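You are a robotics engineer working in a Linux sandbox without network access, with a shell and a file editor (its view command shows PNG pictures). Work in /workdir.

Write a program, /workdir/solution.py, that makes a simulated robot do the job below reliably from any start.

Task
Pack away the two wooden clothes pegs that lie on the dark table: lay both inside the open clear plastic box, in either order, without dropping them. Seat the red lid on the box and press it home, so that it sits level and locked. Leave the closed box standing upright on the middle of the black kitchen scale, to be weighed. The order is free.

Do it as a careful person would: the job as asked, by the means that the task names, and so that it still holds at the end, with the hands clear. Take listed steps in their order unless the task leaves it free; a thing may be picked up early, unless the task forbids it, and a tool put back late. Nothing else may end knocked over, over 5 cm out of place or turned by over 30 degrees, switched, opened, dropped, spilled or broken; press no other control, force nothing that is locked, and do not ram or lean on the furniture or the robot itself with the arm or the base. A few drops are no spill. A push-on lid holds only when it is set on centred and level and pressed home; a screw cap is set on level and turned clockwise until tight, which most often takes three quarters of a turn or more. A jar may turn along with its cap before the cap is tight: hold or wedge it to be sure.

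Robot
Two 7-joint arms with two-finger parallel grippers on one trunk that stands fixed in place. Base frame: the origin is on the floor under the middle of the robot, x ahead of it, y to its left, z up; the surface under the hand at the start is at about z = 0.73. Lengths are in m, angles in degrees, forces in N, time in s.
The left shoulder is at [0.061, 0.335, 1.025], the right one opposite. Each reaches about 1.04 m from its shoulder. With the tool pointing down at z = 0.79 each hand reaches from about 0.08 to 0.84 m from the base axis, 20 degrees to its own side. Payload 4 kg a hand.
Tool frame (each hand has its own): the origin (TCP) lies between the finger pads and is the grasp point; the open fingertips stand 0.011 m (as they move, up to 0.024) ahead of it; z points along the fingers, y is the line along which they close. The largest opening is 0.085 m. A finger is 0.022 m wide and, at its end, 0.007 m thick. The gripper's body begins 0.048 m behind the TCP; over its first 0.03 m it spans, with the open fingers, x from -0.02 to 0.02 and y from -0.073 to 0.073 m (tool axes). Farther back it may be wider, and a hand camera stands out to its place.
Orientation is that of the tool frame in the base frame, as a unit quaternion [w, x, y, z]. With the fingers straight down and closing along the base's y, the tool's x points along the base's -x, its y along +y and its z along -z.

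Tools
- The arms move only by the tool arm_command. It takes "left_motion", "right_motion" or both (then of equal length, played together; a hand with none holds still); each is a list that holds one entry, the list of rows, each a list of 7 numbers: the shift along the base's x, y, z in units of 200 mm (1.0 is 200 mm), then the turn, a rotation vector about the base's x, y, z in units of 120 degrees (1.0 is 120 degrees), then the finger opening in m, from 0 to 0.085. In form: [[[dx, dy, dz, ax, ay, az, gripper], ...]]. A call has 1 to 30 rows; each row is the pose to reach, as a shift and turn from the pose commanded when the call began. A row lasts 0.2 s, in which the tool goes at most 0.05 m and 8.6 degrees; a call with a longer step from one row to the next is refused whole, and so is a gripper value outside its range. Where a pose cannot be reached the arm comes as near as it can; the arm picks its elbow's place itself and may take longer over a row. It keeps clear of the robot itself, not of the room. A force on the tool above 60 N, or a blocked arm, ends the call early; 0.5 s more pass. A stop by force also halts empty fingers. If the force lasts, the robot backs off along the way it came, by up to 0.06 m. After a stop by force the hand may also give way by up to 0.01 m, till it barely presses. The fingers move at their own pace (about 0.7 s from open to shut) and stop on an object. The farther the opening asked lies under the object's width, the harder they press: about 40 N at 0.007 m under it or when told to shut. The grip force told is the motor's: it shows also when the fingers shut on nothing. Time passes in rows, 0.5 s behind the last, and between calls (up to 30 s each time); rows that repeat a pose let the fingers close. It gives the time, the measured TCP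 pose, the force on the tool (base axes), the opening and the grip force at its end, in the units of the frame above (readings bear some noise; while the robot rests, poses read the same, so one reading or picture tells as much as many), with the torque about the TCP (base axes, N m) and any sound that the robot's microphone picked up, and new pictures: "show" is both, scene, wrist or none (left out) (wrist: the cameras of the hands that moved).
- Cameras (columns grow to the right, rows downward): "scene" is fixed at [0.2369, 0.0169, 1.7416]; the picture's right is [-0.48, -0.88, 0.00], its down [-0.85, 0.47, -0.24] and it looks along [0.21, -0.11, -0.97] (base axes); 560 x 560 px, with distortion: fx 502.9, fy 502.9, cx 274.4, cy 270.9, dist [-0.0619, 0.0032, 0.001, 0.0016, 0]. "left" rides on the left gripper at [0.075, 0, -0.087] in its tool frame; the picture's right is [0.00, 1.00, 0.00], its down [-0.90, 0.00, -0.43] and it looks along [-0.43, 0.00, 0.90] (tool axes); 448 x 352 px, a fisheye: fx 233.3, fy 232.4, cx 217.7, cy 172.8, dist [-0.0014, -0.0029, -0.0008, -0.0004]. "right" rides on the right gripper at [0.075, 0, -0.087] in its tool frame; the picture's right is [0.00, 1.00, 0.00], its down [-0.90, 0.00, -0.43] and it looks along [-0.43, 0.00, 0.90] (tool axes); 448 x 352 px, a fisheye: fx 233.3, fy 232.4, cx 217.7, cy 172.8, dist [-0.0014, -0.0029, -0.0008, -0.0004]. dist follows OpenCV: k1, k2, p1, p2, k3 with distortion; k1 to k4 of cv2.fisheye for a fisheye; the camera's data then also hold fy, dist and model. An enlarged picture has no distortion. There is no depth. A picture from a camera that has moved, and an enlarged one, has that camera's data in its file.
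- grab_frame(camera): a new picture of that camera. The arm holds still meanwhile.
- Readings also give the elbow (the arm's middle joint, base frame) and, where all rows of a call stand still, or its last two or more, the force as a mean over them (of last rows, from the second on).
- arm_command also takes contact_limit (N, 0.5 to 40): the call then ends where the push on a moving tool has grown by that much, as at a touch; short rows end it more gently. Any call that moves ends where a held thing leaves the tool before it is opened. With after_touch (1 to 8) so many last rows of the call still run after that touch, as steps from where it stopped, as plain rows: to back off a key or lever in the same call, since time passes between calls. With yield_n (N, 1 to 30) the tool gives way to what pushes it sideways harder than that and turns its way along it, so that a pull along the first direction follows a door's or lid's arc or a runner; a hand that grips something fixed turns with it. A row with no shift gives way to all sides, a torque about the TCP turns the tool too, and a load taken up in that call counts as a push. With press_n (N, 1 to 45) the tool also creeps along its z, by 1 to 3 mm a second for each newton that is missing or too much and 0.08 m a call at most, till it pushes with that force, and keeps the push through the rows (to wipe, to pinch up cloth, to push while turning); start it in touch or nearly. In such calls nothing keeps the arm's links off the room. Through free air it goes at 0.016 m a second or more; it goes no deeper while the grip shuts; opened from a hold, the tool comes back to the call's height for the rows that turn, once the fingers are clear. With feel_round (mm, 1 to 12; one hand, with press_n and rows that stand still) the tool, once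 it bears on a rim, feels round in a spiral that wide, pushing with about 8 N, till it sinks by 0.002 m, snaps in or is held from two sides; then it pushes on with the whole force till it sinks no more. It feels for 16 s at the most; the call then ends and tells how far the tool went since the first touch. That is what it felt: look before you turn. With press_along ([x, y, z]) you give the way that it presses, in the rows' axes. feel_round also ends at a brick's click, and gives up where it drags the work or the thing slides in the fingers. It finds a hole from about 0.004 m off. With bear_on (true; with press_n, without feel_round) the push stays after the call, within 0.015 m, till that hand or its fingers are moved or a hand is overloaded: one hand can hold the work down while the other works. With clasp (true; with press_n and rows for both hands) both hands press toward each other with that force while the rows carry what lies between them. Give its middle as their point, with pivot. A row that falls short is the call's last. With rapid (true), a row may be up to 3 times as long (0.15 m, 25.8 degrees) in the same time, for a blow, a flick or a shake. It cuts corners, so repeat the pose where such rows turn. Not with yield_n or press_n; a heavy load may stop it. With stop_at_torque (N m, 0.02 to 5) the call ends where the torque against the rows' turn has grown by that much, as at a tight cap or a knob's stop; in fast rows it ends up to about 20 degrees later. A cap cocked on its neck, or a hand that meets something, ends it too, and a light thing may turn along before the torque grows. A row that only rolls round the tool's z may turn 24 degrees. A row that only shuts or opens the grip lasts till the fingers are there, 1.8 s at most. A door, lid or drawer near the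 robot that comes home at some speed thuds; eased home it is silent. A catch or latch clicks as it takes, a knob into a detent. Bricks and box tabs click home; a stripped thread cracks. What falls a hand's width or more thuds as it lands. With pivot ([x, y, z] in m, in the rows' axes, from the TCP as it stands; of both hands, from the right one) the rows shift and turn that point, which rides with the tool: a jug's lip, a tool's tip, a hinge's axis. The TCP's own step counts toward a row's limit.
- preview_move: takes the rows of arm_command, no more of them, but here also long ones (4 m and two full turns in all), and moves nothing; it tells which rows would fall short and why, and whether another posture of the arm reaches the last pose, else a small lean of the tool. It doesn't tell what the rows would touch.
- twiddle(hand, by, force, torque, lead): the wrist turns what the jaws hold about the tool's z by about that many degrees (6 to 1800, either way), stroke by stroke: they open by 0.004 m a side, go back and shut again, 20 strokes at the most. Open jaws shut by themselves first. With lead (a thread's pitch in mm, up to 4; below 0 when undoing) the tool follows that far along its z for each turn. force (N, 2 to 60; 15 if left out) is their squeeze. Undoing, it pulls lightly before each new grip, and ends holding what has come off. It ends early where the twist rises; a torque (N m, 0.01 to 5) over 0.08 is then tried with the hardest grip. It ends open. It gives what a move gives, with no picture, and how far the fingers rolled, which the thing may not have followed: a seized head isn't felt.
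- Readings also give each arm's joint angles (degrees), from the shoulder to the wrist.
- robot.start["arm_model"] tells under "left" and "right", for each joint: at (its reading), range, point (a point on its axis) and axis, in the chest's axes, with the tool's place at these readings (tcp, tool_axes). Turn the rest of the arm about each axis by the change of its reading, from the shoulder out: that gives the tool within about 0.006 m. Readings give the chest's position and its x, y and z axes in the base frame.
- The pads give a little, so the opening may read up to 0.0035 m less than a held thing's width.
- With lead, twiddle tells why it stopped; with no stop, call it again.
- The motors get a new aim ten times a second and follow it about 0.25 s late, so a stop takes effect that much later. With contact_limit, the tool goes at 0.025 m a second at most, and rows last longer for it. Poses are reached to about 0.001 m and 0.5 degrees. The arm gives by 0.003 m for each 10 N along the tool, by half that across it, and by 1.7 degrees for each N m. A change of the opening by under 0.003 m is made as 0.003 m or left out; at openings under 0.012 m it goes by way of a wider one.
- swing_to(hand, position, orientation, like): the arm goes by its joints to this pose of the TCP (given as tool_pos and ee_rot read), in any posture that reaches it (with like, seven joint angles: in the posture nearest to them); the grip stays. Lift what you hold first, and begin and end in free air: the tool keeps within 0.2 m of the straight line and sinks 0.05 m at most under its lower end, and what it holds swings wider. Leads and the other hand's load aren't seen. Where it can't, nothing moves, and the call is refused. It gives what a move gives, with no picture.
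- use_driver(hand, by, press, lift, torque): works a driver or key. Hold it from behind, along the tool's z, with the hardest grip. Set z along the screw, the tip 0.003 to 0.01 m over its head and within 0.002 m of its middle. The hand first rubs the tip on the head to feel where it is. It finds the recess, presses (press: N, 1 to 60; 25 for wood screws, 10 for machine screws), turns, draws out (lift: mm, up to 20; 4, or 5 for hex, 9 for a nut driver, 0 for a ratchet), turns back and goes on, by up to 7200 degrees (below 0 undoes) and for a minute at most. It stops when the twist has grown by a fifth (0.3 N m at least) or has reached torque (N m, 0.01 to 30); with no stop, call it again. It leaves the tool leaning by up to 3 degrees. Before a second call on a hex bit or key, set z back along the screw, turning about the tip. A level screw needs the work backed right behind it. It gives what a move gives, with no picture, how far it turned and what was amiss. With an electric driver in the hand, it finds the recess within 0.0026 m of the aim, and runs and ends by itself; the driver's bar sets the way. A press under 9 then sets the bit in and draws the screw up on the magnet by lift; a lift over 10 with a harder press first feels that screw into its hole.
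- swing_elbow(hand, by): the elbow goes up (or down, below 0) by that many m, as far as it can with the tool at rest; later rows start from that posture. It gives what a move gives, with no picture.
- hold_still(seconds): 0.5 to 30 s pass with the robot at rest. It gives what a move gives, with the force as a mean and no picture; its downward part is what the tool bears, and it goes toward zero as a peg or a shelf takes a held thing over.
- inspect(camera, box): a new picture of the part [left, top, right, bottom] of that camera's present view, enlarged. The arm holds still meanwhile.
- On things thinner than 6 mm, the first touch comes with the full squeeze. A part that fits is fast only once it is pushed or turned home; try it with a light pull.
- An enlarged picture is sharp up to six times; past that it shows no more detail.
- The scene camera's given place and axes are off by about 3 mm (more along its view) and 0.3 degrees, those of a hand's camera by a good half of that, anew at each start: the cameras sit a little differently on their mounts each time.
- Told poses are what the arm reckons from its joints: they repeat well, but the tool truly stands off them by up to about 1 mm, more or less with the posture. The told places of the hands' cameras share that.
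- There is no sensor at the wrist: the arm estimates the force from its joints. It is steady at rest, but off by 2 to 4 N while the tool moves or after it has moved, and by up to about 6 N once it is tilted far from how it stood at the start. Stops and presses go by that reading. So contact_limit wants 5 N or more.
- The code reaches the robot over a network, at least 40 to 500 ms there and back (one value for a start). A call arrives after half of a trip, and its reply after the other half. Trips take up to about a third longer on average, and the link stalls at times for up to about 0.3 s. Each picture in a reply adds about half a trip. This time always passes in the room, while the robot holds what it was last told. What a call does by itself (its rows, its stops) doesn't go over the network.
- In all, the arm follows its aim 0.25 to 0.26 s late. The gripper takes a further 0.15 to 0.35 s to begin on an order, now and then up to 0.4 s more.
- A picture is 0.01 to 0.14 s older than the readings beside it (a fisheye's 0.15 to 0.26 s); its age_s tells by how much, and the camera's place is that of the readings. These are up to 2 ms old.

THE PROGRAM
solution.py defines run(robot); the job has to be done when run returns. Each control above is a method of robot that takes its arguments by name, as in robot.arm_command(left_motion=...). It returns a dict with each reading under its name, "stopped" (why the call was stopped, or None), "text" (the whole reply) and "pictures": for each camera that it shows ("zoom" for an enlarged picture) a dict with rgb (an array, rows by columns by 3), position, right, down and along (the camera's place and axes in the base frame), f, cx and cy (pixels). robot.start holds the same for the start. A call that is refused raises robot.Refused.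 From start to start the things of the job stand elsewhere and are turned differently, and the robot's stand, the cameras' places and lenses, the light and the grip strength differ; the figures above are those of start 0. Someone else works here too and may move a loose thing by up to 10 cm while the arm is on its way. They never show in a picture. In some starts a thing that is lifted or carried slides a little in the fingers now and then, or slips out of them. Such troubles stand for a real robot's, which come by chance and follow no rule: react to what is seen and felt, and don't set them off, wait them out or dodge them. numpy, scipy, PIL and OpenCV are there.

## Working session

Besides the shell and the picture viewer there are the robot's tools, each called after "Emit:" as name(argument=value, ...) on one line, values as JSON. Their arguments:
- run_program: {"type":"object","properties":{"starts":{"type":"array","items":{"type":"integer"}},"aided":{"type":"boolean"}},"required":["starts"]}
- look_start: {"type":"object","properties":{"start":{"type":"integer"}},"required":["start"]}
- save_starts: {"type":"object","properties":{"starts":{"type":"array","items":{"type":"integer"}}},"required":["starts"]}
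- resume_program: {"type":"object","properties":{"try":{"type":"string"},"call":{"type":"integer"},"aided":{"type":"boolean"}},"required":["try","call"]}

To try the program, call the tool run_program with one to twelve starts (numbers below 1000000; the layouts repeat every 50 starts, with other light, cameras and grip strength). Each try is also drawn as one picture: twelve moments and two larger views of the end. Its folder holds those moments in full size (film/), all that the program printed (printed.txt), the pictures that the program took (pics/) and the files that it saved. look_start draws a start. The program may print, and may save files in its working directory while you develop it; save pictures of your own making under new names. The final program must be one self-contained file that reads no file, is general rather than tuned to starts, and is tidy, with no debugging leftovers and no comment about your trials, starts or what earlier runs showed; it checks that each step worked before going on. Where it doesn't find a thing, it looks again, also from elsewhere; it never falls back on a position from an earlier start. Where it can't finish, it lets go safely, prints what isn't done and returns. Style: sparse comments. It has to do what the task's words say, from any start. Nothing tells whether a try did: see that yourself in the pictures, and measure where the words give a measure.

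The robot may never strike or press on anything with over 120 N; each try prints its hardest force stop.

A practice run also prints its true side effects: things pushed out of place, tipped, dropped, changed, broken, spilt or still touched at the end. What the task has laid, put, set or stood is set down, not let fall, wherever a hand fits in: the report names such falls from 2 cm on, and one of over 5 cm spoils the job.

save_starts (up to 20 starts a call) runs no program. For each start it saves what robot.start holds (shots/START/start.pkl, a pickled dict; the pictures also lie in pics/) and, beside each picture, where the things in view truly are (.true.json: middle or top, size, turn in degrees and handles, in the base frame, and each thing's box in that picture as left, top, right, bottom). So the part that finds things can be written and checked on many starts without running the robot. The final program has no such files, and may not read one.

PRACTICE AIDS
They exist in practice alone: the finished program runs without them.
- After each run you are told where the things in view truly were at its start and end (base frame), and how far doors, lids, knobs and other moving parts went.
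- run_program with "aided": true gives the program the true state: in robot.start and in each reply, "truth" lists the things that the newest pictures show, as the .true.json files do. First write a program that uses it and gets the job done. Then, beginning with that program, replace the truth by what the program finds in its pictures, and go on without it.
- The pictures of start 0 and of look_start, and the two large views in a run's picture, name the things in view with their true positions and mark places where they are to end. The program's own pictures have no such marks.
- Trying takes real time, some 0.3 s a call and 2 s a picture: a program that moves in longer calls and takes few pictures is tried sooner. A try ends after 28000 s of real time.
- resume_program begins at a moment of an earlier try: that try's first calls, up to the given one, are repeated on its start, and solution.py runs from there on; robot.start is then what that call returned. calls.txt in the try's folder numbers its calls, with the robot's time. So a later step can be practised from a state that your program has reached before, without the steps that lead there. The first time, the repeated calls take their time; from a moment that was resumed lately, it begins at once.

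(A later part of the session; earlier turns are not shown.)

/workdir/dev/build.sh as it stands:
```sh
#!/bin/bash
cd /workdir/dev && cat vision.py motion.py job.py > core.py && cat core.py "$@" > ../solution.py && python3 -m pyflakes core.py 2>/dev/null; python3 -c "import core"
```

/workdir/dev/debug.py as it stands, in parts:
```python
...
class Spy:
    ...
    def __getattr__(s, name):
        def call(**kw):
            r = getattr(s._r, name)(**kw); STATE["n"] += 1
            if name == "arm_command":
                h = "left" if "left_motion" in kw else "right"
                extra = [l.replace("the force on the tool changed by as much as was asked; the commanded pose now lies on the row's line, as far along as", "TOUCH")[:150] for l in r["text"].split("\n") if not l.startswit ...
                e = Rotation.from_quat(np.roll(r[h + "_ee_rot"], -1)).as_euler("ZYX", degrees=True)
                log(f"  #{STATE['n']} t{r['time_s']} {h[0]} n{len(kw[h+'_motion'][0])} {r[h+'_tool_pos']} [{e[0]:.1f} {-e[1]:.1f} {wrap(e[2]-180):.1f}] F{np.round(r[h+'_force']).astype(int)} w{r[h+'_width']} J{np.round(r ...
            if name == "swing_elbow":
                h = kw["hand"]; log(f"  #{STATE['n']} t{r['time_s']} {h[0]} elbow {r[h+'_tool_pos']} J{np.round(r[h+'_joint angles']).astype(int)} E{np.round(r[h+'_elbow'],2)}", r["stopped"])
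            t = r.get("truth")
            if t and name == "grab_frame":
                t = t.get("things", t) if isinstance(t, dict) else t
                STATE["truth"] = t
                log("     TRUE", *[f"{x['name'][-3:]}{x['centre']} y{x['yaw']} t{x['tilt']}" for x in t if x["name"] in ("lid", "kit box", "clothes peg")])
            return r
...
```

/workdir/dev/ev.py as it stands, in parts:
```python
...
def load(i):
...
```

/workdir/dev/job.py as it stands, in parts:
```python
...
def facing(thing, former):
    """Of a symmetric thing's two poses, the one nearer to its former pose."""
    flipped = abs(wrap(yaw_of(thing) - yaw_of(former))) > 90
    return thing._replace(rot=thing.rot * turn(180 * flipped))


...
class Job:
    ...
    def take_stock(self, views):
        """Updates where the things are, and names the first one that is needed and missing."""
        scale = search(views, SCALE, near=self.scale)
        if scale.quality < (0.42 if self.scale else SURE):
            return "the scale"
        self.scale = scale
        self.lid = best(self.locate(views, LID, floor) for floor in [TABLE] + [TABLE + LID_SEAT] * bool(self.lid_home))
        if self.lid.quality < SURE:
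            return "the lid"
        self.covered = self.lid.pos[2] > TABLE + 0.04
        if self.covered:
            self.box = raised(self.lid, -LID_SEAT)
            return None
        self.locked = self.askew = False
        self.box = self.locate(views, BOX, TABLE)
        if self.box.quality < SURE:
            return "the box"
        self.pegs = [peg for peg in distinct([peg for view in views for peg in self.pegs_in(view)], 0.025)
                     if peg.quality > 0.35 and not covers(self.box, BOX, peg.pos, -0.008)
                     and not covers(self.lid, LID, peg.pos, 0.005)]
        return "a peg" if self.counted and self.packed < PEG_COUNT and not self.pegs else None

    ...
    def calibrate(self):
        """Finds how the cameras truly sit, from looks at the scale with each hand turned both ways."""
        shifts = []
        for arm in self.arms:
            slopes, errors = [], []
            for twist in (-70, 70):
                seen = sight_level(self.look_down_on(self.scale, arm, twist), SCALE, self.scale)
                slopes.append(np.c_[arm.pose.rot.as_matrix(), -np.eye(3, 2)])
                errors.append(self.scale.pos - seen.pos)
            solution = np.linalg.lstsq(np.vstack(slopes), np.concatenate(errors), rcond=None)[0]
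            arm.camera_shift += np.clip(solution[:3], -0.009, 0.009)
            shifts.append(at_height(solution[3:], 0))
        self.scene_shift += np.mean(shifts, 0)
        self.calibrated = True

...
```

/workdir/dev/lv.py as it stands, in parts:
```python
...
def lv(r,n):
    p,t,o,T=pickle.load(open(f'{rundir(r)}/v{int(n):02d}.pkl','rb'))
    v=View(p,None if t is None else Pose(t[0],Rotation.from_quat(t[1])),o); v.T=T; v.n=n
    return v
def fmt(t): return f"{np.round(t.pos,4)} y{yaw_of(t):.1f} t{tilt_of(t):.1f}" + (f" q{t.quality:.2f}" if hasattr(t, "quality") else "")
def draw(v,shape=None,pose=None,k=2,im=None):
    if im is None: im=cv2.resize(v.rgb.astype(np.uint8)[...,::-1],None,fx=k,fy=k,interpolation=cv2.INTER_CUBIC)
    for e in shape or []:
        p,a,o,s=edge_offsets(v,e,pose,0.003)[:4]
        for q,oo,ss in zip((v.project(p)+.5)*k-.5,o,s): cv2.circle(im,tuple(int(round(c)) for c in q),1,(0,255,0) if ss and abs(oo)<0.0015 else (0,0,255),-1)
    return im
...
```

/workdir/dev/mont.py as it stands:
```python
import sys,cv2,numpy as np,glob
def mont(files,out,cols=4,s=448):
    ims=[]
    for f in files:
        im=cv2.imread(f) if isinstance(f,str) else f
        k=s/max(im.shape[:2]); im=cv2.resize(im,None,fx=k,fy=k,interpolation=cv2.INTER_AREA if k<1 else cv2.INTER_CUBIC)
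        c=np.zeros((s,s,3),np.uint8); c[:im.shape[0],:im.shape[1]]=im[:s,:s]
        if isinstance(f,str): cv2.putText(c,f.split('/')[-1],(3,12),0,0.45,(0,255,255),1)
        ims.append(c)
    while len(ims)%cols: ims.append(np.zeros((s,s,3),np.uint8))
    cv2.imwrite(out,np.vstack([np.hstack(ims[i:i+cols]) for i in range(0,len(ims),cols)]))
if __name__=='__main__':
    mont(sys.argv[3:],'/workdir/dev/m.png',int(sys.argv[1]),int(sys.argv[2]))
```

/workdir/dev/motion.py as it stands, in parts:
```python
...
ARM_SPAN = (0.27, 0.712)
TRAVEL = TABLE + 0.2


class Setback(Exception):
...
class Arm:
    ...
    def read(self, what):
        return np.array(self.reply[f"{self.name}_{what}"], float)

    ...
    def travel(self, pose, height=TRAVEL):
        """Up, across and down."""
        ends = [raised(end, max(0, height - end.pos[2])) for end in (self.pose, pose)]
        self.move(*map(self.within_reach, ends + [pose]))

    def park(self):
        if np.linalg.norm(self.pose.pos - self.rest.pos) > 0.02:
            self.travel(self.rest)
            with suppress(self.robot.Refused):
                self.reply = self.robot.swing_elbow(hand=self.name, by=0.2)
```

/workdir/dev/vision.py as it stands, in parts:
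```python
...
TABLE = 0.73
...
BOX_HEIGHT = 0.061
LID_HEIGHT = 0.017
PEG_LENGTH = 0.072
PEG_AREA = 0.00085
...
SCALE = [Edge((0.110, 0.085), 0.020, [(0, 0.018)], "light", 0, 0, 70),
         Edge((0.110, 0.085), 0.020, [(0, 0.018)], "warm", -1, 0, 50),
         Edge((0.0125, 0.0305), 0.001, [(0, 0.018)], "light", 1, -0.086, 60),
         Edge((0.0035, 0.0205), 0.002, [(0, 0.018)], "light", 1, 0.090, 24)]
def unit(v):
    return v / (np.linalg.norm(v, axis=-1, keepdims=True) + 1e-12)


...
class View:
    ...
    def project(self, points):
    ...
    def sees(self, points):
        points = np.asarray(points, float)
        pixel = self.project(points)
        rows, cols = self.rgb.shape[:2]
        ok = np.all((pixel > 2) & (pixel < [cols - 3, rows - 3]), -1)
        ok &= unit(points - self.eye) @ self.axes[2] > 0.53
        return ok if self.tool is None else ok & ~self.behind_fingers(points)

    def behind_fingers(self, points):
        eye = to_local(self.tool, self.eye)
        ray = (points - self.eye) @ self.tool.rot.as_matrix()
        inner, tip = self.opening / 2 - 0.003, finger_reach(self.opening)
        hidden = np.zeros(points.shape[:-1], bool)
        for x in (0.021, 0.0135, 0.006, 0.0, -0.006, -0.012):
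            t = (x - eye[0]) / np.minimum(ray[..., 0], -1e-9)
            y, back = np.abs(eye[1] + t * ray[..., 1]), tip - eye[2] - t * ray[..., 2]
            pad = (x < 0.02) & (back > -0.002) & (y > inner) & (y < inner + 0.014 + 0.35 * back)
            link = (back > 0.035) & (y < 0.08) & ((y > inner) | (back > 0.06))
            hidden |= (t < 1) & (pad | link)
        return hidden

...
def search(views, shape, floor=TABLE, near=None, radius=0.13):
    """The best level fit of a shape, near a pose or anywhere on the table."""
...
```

```bash
cd /workdir/dev; cat > t3.py <<'E'
from lv import *
ims=[]
for n in (3,14,36):
    v=lv('15/3',n)
    s=search([v],SCALE); print(fmt(s), [x for x in v.T if 'scale' in x['name']])
    im=draw(v,SCALE,s,k=4)
    c=(v.project(s.pos)*4).astype(int)
    ims.append(im[max(c[1]-450,0):c[1]+450,max(c[0]-450,0):c[0]+450])
mont(ims,'m.png',3,600)
E
python3 t3.py; grep -B8 -A3 "SETBACK" ../runs/015_start11/log.txt | cut -c1-200 | grep -E "TRUE|FAIL|sight|stock" ; echo; grep -B8 -A3 "SETBACK" ../runs/015_start2/log.txt | cut -c1-200 | grep -E "TRUE|FAIL|sight|stock"
```

```text
[0.4575 0.0281 0.73  ] y-179.4 t0.0 q0.44 [{'name': 'kitchen scale pan', 'top': [0.464, 0.03, 0.748], 'size': [0.146, 0.14], 'yaw': -90.0}]
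[0.9337 0.1854 0.73  ] y3.9 t0.0 q0.41 [{'name': 'kitchen scale pan', 'top': [0.464, 0.03, 0.748], 'size': [0.146, 0.14], 'yaw': -90.0}]
[0.9168 0.208  0.73  ] y-87.3 t0.0 q0.44 [{'name': 'kitchen scale pan', 'top': [0.464, 0.03, 0.748], 'size': [0.146, 0.14], 'yaw': -90.0}]
     TRUE peg[0.965, 0.117, 0.735] y167.0 t0 box[0.797, -0.182, 0.76] y-77.0 t0 peg[0.675, -0.147, 0.735] y156.0 t0
   sight v9 box [ 0.7963 -0.1832  0.7293] y103.5 t0.8 q1.00
     TRUE peg[0.965, 0.117, 0.735] y167.0 t0 box[0.835, -0.1, 0.76] y-77.0 t0 peg[0.675, -0.147, 0.735] y156.0 t0
   sight v10 box FAILED from [ 0.7969 -0.1829  0.73  ] y103.5 t0.0 q1.00
     TRUE peg[0.965, 0.117, 0.735] y167.0 t0 box[0.569, 0.127, 0.778] y-91.0 t0 peg[0.569, 0.106, 0.757] y137.0 t0
   sight v23 peg [0.9699 0.1155 0.73  ] y-13.9 t0.0 q0.55
     TRUE peg[0.965, 0.117, 0.735] y167.0 t0 box[0.569, 0.127, 0.778] y-91.0 t0 peg[0.569, 0.106, 0.757] y137.0 t0
   sight v24 peg FAILED from [0.9699 0.1155 0.73  ] y-13.9 t0.0 q0.55
     TRUE peg[0.965, 0.117, 0.735] y167.0 t0 box[0.569, 0.127, 0.778] y-91.0 t0 peg[0.569, 0.106, 0.757] y137.0 t0
   sight v26 peg [0.9731 0.1149 0.73  ] y-13.3 t0.0 q0.25
     TRUE peg[0.965, 0.117, 0.735] y167.0 t0 box[0.569, 0.127, 0.778] y-91.0 t0 peg[0.569, 0.106, 0.757] y137.0 t0
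   sight v27 peg FAILED from [0.9731 0.1149 0.73  ] y-13.3 t0.0 q0.25

     TRUE peg[0.943, -0.024, 0.735] y114.0 t0 box[0.361, -0.28, 0.76] y-58.0 t0 peg[0.717, -0.006, 0.735] y87.0 t0
   sight v9 box [ 0.3611 -0.2802  0.7291] y121.6 t0.8 q0.98
     TRUE peg[0.943, -0.024, 0.735] y114.0 t0 box[0.343, -0.333, 0.76] y-59.0 t0 peg[0.717, -0.006, 0.735] y87.0 t0
   sight v10 box FAILED from [ 0.3603 -0.2801  0.73  ] y121.5 t0.0 q0.97
```

View /workdir/dev/m.png

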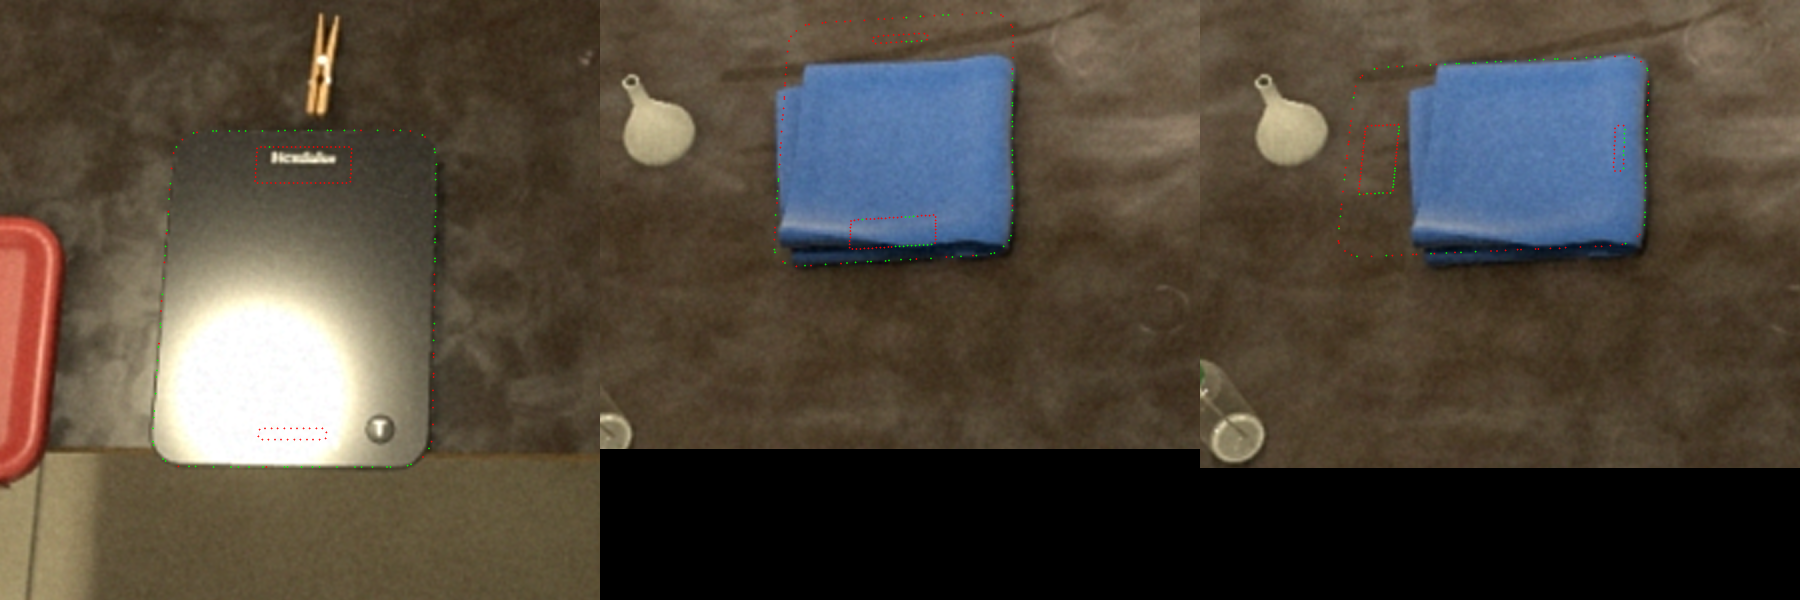

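```bash
cd /workdir/dev; grep -E "plan|STEP" ../runs/015_start11/log.txt | cut -c1-200; python3 lv.py 3 600 15/11:23,24,26,27,29,30
```

```text
STEP calibrate
STEP place_box
  plan right cost 1.35 hold [0.     0.0425 0.061 ] [ 180.    0. -174.] open 0.038 goal [0.568  0.1265 0.748 ] y180.0 t0.0
STEP place_box
  plan right cost 4.77 hold [-0.0785  0.      0.061 ] [ -92.  -20. -173.] open 0.038 goal [0.568  0.1267 0.748 ] y90.1 t0.0
STEP pack_peg
  plan right cost 0.10 hold [0.     0.     0.0257] [  0.   0. 180.] open 0.04 goal [0.5699 0.1261 0.748 ] y89.1 t0.0 q1.00
STEP pack_peg
  plan left cost 4.99 hold [-0.0085  0.      0.0268] [  0. -45. 180.] open 0.04 goal None
STEP pack_peg
  plan left cost 6.00 hold [-0.0089  0.0024  0.0262] [-15. -50. 180.] open 0.0505 goal None
STEP pack_peg
  plan left cost 5.51 hold [-0.0285  0.      0.0268] [  0. -45. 180.] open 0.04 goal None
  plan left cost 1.31 hold [-0.0285  0.      0.0268] [  0. -45. 180.] open 0.032100000000000004 goal [0.68 0.28 0.73] y-4.8 t0.0
STEP pack_peg
  plan left cost 0.00 hold [0.     0.     0.0257] [  0.   0. 180.] open 0.04 goal [0.5691 0.1256 0.748 ] y88.7 t0.0 q1.00
STEP seat_lid
  plan left cost 2.00 hold [0.     0.043  0.0375] [  0.   0. 180.] open 0.038 goal [0.5685 0.1249 0.8   ] y-92.7 t0.0
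STEP press_lid
STEP None
```

View /workdir/dev/m.png

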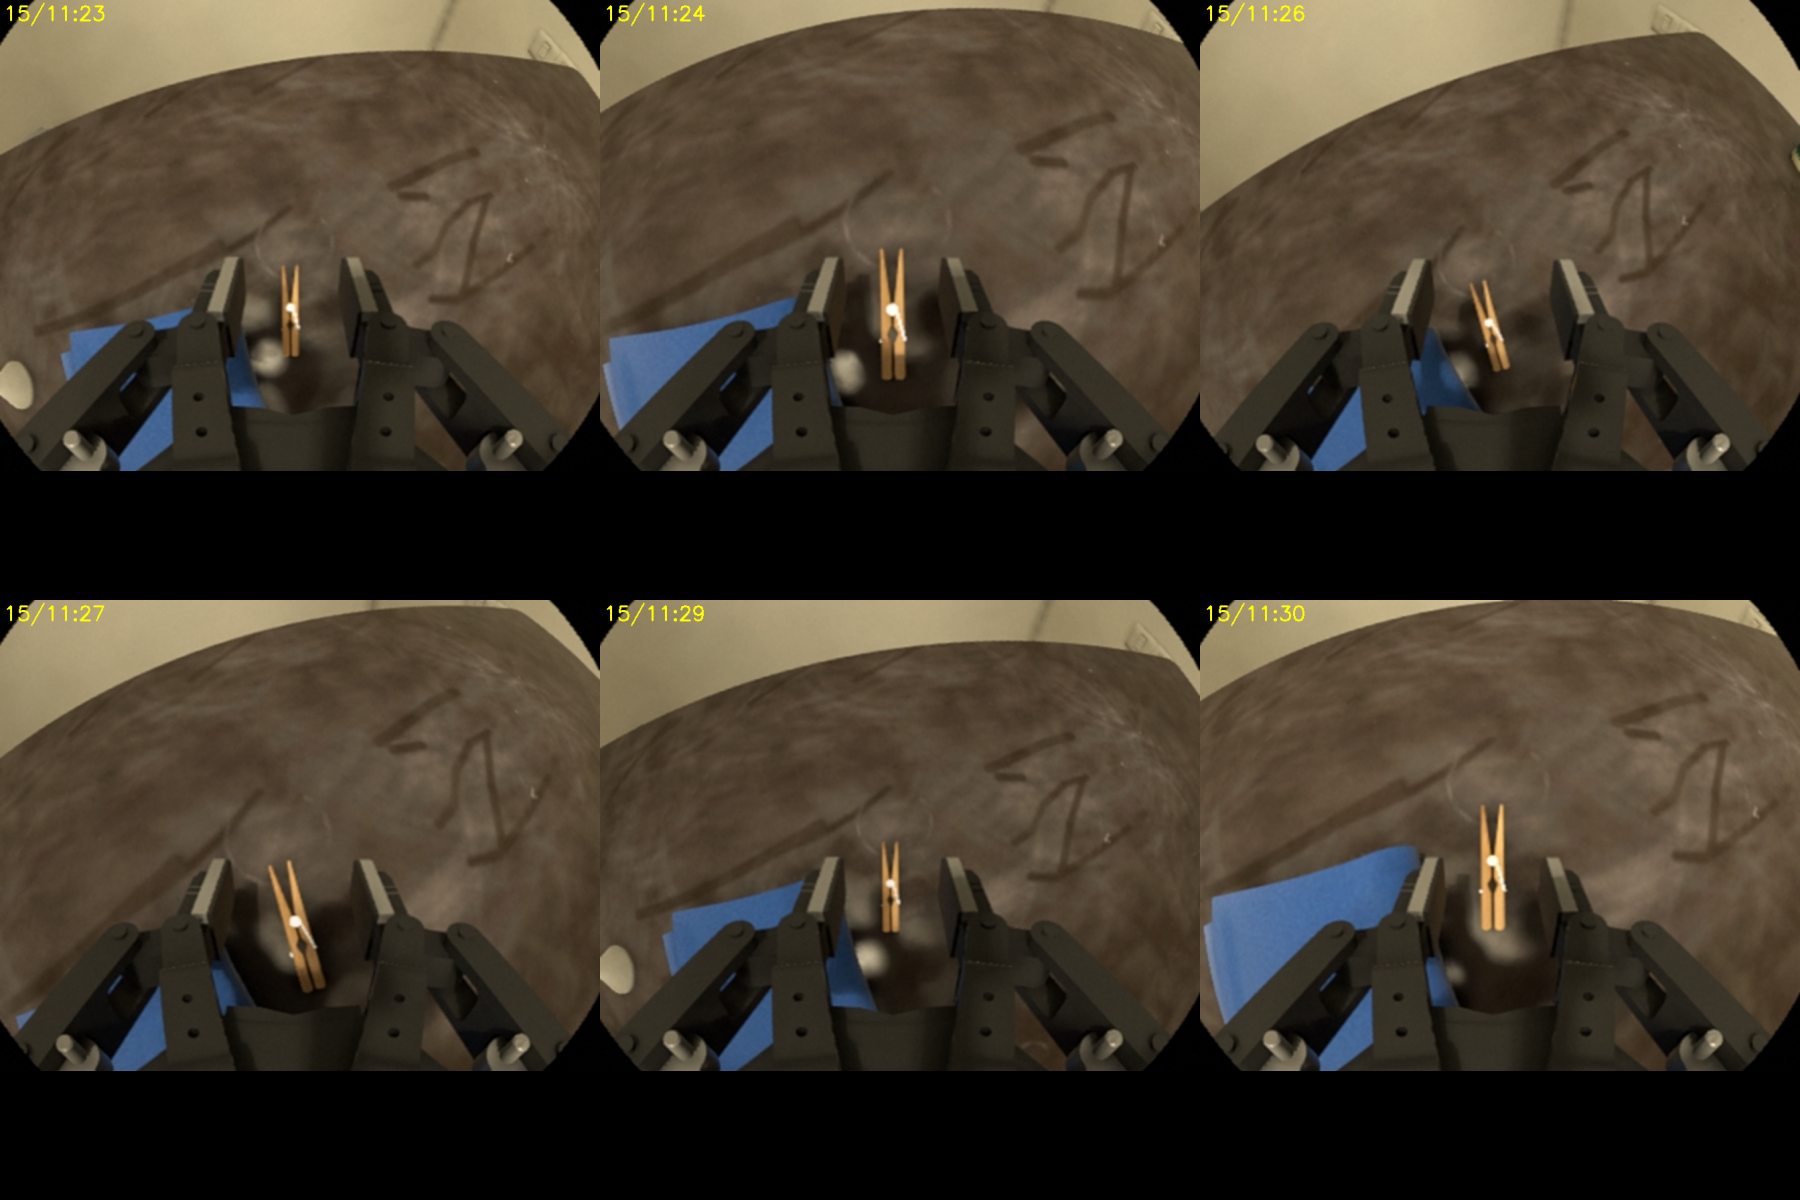

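```bash
cd /workdir/dev; cat > t3.py <<'E'
from lv import *
ims=[]
for r,n in (('15/11',24),('15/11',27),('15/3',19),('15/3',13)):
    v=lv(r,n); im=draw(v)
    g=np.stack(np.meshgrid(np.linspace(-1.5,1.5,120),np.linspace(-1.2,1.2,100)),-1).reshape(-1,2)
    P=v.eye+0.4*unit(np.c_[g,np.ones(len(g))]@v.axes)
    for q,s in zip(v.project(P)*2,v.sees(P)):
        if not s: cv2.circle(im,tuple(int(c) for c in q),1,(0,255,0),-1)
    print(v.opening)
    ims.append(im)
mont(ims,'m.png',2,800)
E
python3 t3.py
```

```text
0.0403
0.0505
0.0851
0.0071
```

View /workdir/dev/m.png

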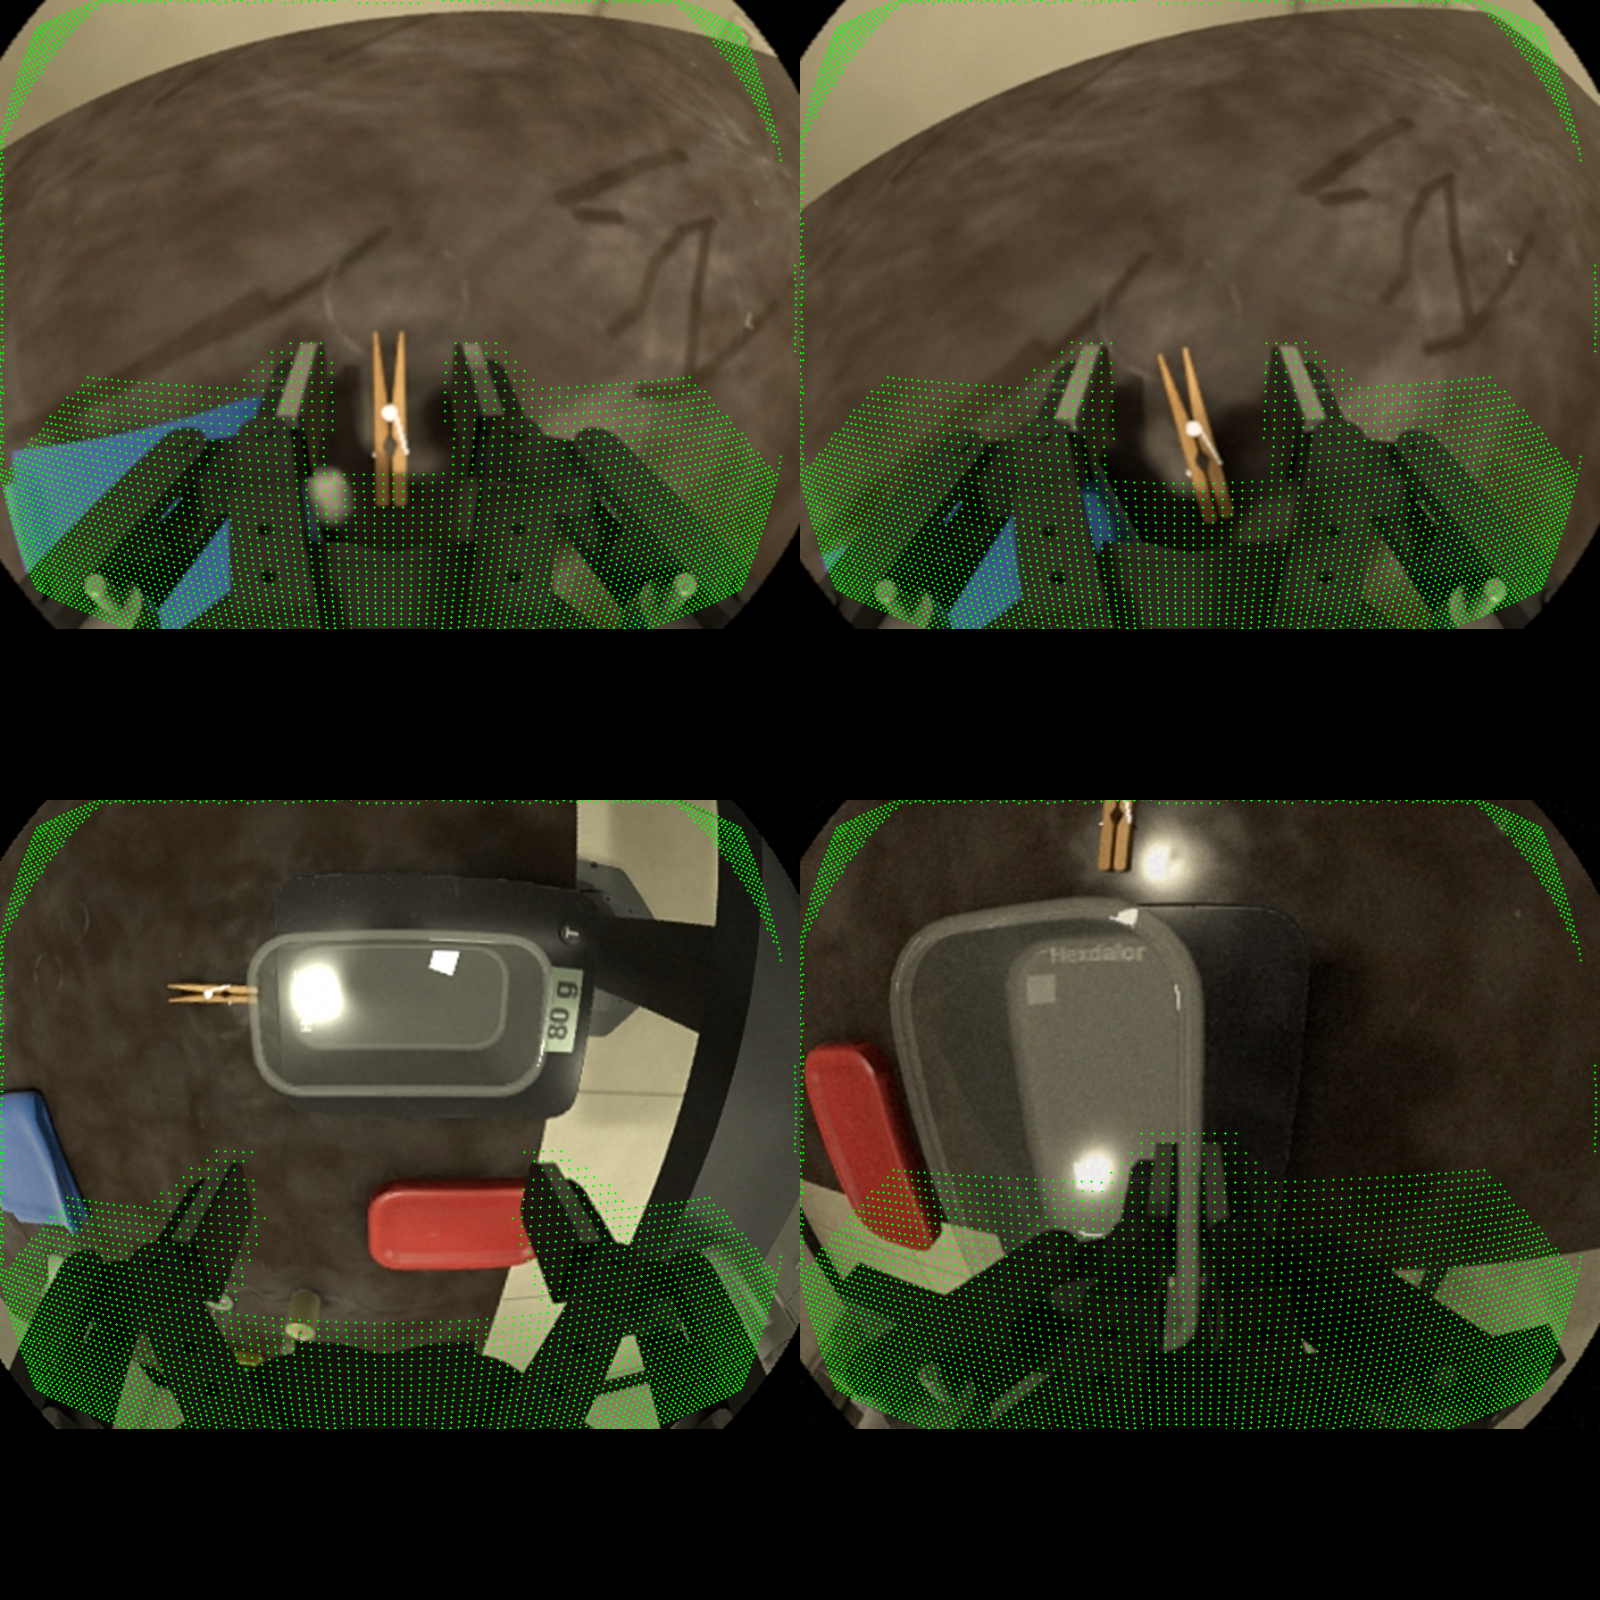

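```bash
cd /workdir/dev; python3 - <<'E'
import re
def sub(f,a,b):
    s=open(f).read(); assert s.count(a)==1,(f,a,s.count(a)); open(f,'w').write(s.replace(a,b))
sub('vision.py',"((y > inner) | (back > 0.06))","((y > inner) | (back > tip + 0.058))")
sub('vision.py',"LID_HEIGHT = 0.017\n","")
sub('motion.py',"""            self.travel(self.rest)
            with suppress(self.robot.Refused):
                self.reply = self.robot.swing_elbow(hand=self.name, by=0.2)""","""            self.travel(self.rest)
        if np.abs(self.read("joint angles") - EASY_POSTURE).max() > 55:
            with suppress(self.robot.Refused):
                self.reply = self.robot.swing_to(hand=self.name, position=self.rest.pos.tolist(), like=EASY_POSTURE,
                                                 orientation=np.roll(self.rest.rot.as_quat(), 1).tolist())
""")
sub('motion.py',"TRAVEL = TABLE + 0.2\n","TRAVEL = TABLE + 0.2\nEASY_POSTURE = [0, 10, 0, 105, 0, 70, 0]\n")
sub('job.py',"        self.scale = scale\n","        self.scale = facing(scale, self.scale or scale)\n")
sub('job.py',"""        self.scene_shift += np.mean(shifts, 0)
""","""        self.scale = self.scale._replace(pos=self.scale.pos + np.mean(shifts, 0))
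        self.scene_shift += self.scale.pos - search(self.overviews[:1], SCALE, near=self.scale, radius=0.02).pos
""")
sub('debug.py','if name == "swing_elbow":','if name == "swing_to":')
E
tail -c 200 motion.py | cat -A | tail -3; ./build.sh debug.py; python3 - <<'E'
import json,glob,numpy as np
L=[];B=[]
for i in range(50):
    f=glob.glob(f'/workdir/shots/{i}/**/*scene*.true.json',recursive=True)[0]
    t=json.load(open(f)); t=t.get('things',t) if isinstance(t,dict) else t
    for x in t:
        if x['name'] in('lid','kit box'):
            c=np.array(x['centre']); d=min(np.hypot(c[0]-.061,c[1]-s*.335) for s in(1,-1))
            (L if x['name']=='lid' else B).append((round(d,2),i,c[0],c[1],x['yaw']))
print(sorted(L)[:4],sorted(L)[-6:]); print(sorted(B)[:4],sorted(B)[-6:])
E
```

```text
y = self.robot.swing_to(hand=self.name, position=self.rest.pos.tolist(), like=EASY_POSTURE,$
                                                 orientation=np.roll(self.rest.rot.as_quat(), 1).tolist())$
$
[(np.float64(0.26), 5, np.float64(0.31), np.float64(0.28), 180.0), (np.float64(0.26), 38, np.float64(0.31), np.float64(0.28), 180.0), (np.float64(0.27), 28, np.float64(0.31), np.float64(0.23), 180.0), (np.float64(0.29), 2, np.float64(0.31), np.float64(0.18), 180.0)] [(np.float64(0.36), 3, np.float64(0.41), np.float64(0.23), 180.0), (np.float64(0.36), 10, np.float64(0.41), np.float64(0.23), 180.0), (np.float64(0.36), 34, np.float64(0.41), np.float64(0.23), 180.0), (np.float64(0.38), 20, np.float64(0.41), np.float64(0.18), 180.0), (np.float64(0.38), 24, np.float64(0.41), np.float64(0.18), 180.0), (np.float64(0.38), 49, np.float64(0.41), np.float64(0.18), -180.0)]
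[(np.float64(0.3), 2, np.float64(0.361), np.float64(-0.28), -58.0), (np.float64(0.3), 28, np.float64(0.331), np.float64(-0.205), 59.0), (np.float64(0.31), 4, np.float64(0.36), np.float64(-0.274), -86.0), (np.float64(0.31), 32, np.float64(0.367), np.float64(-0.333), -47.0)] [(np.float64(0.6), 47, np.float64(0.66), np.float64(-0.267), -136.0), (np.float64(0.62), 46, np.float64(0.668), np.float64(-0.213), -21.0), (np.float64(0.64), 6, np.float64(0.646), np.float64(-0.085), -2.0), (np.float64(0.66), 13, np.float64(0.697), np.float64(-0.153), 21.0), (np.float64(0.7), 39, np.float64(0.758), np.float64(-0.354), 31.0), (np.float64(0.75), 11, np.float64(0.797), np.float64(-0.182), -77.0)]
```

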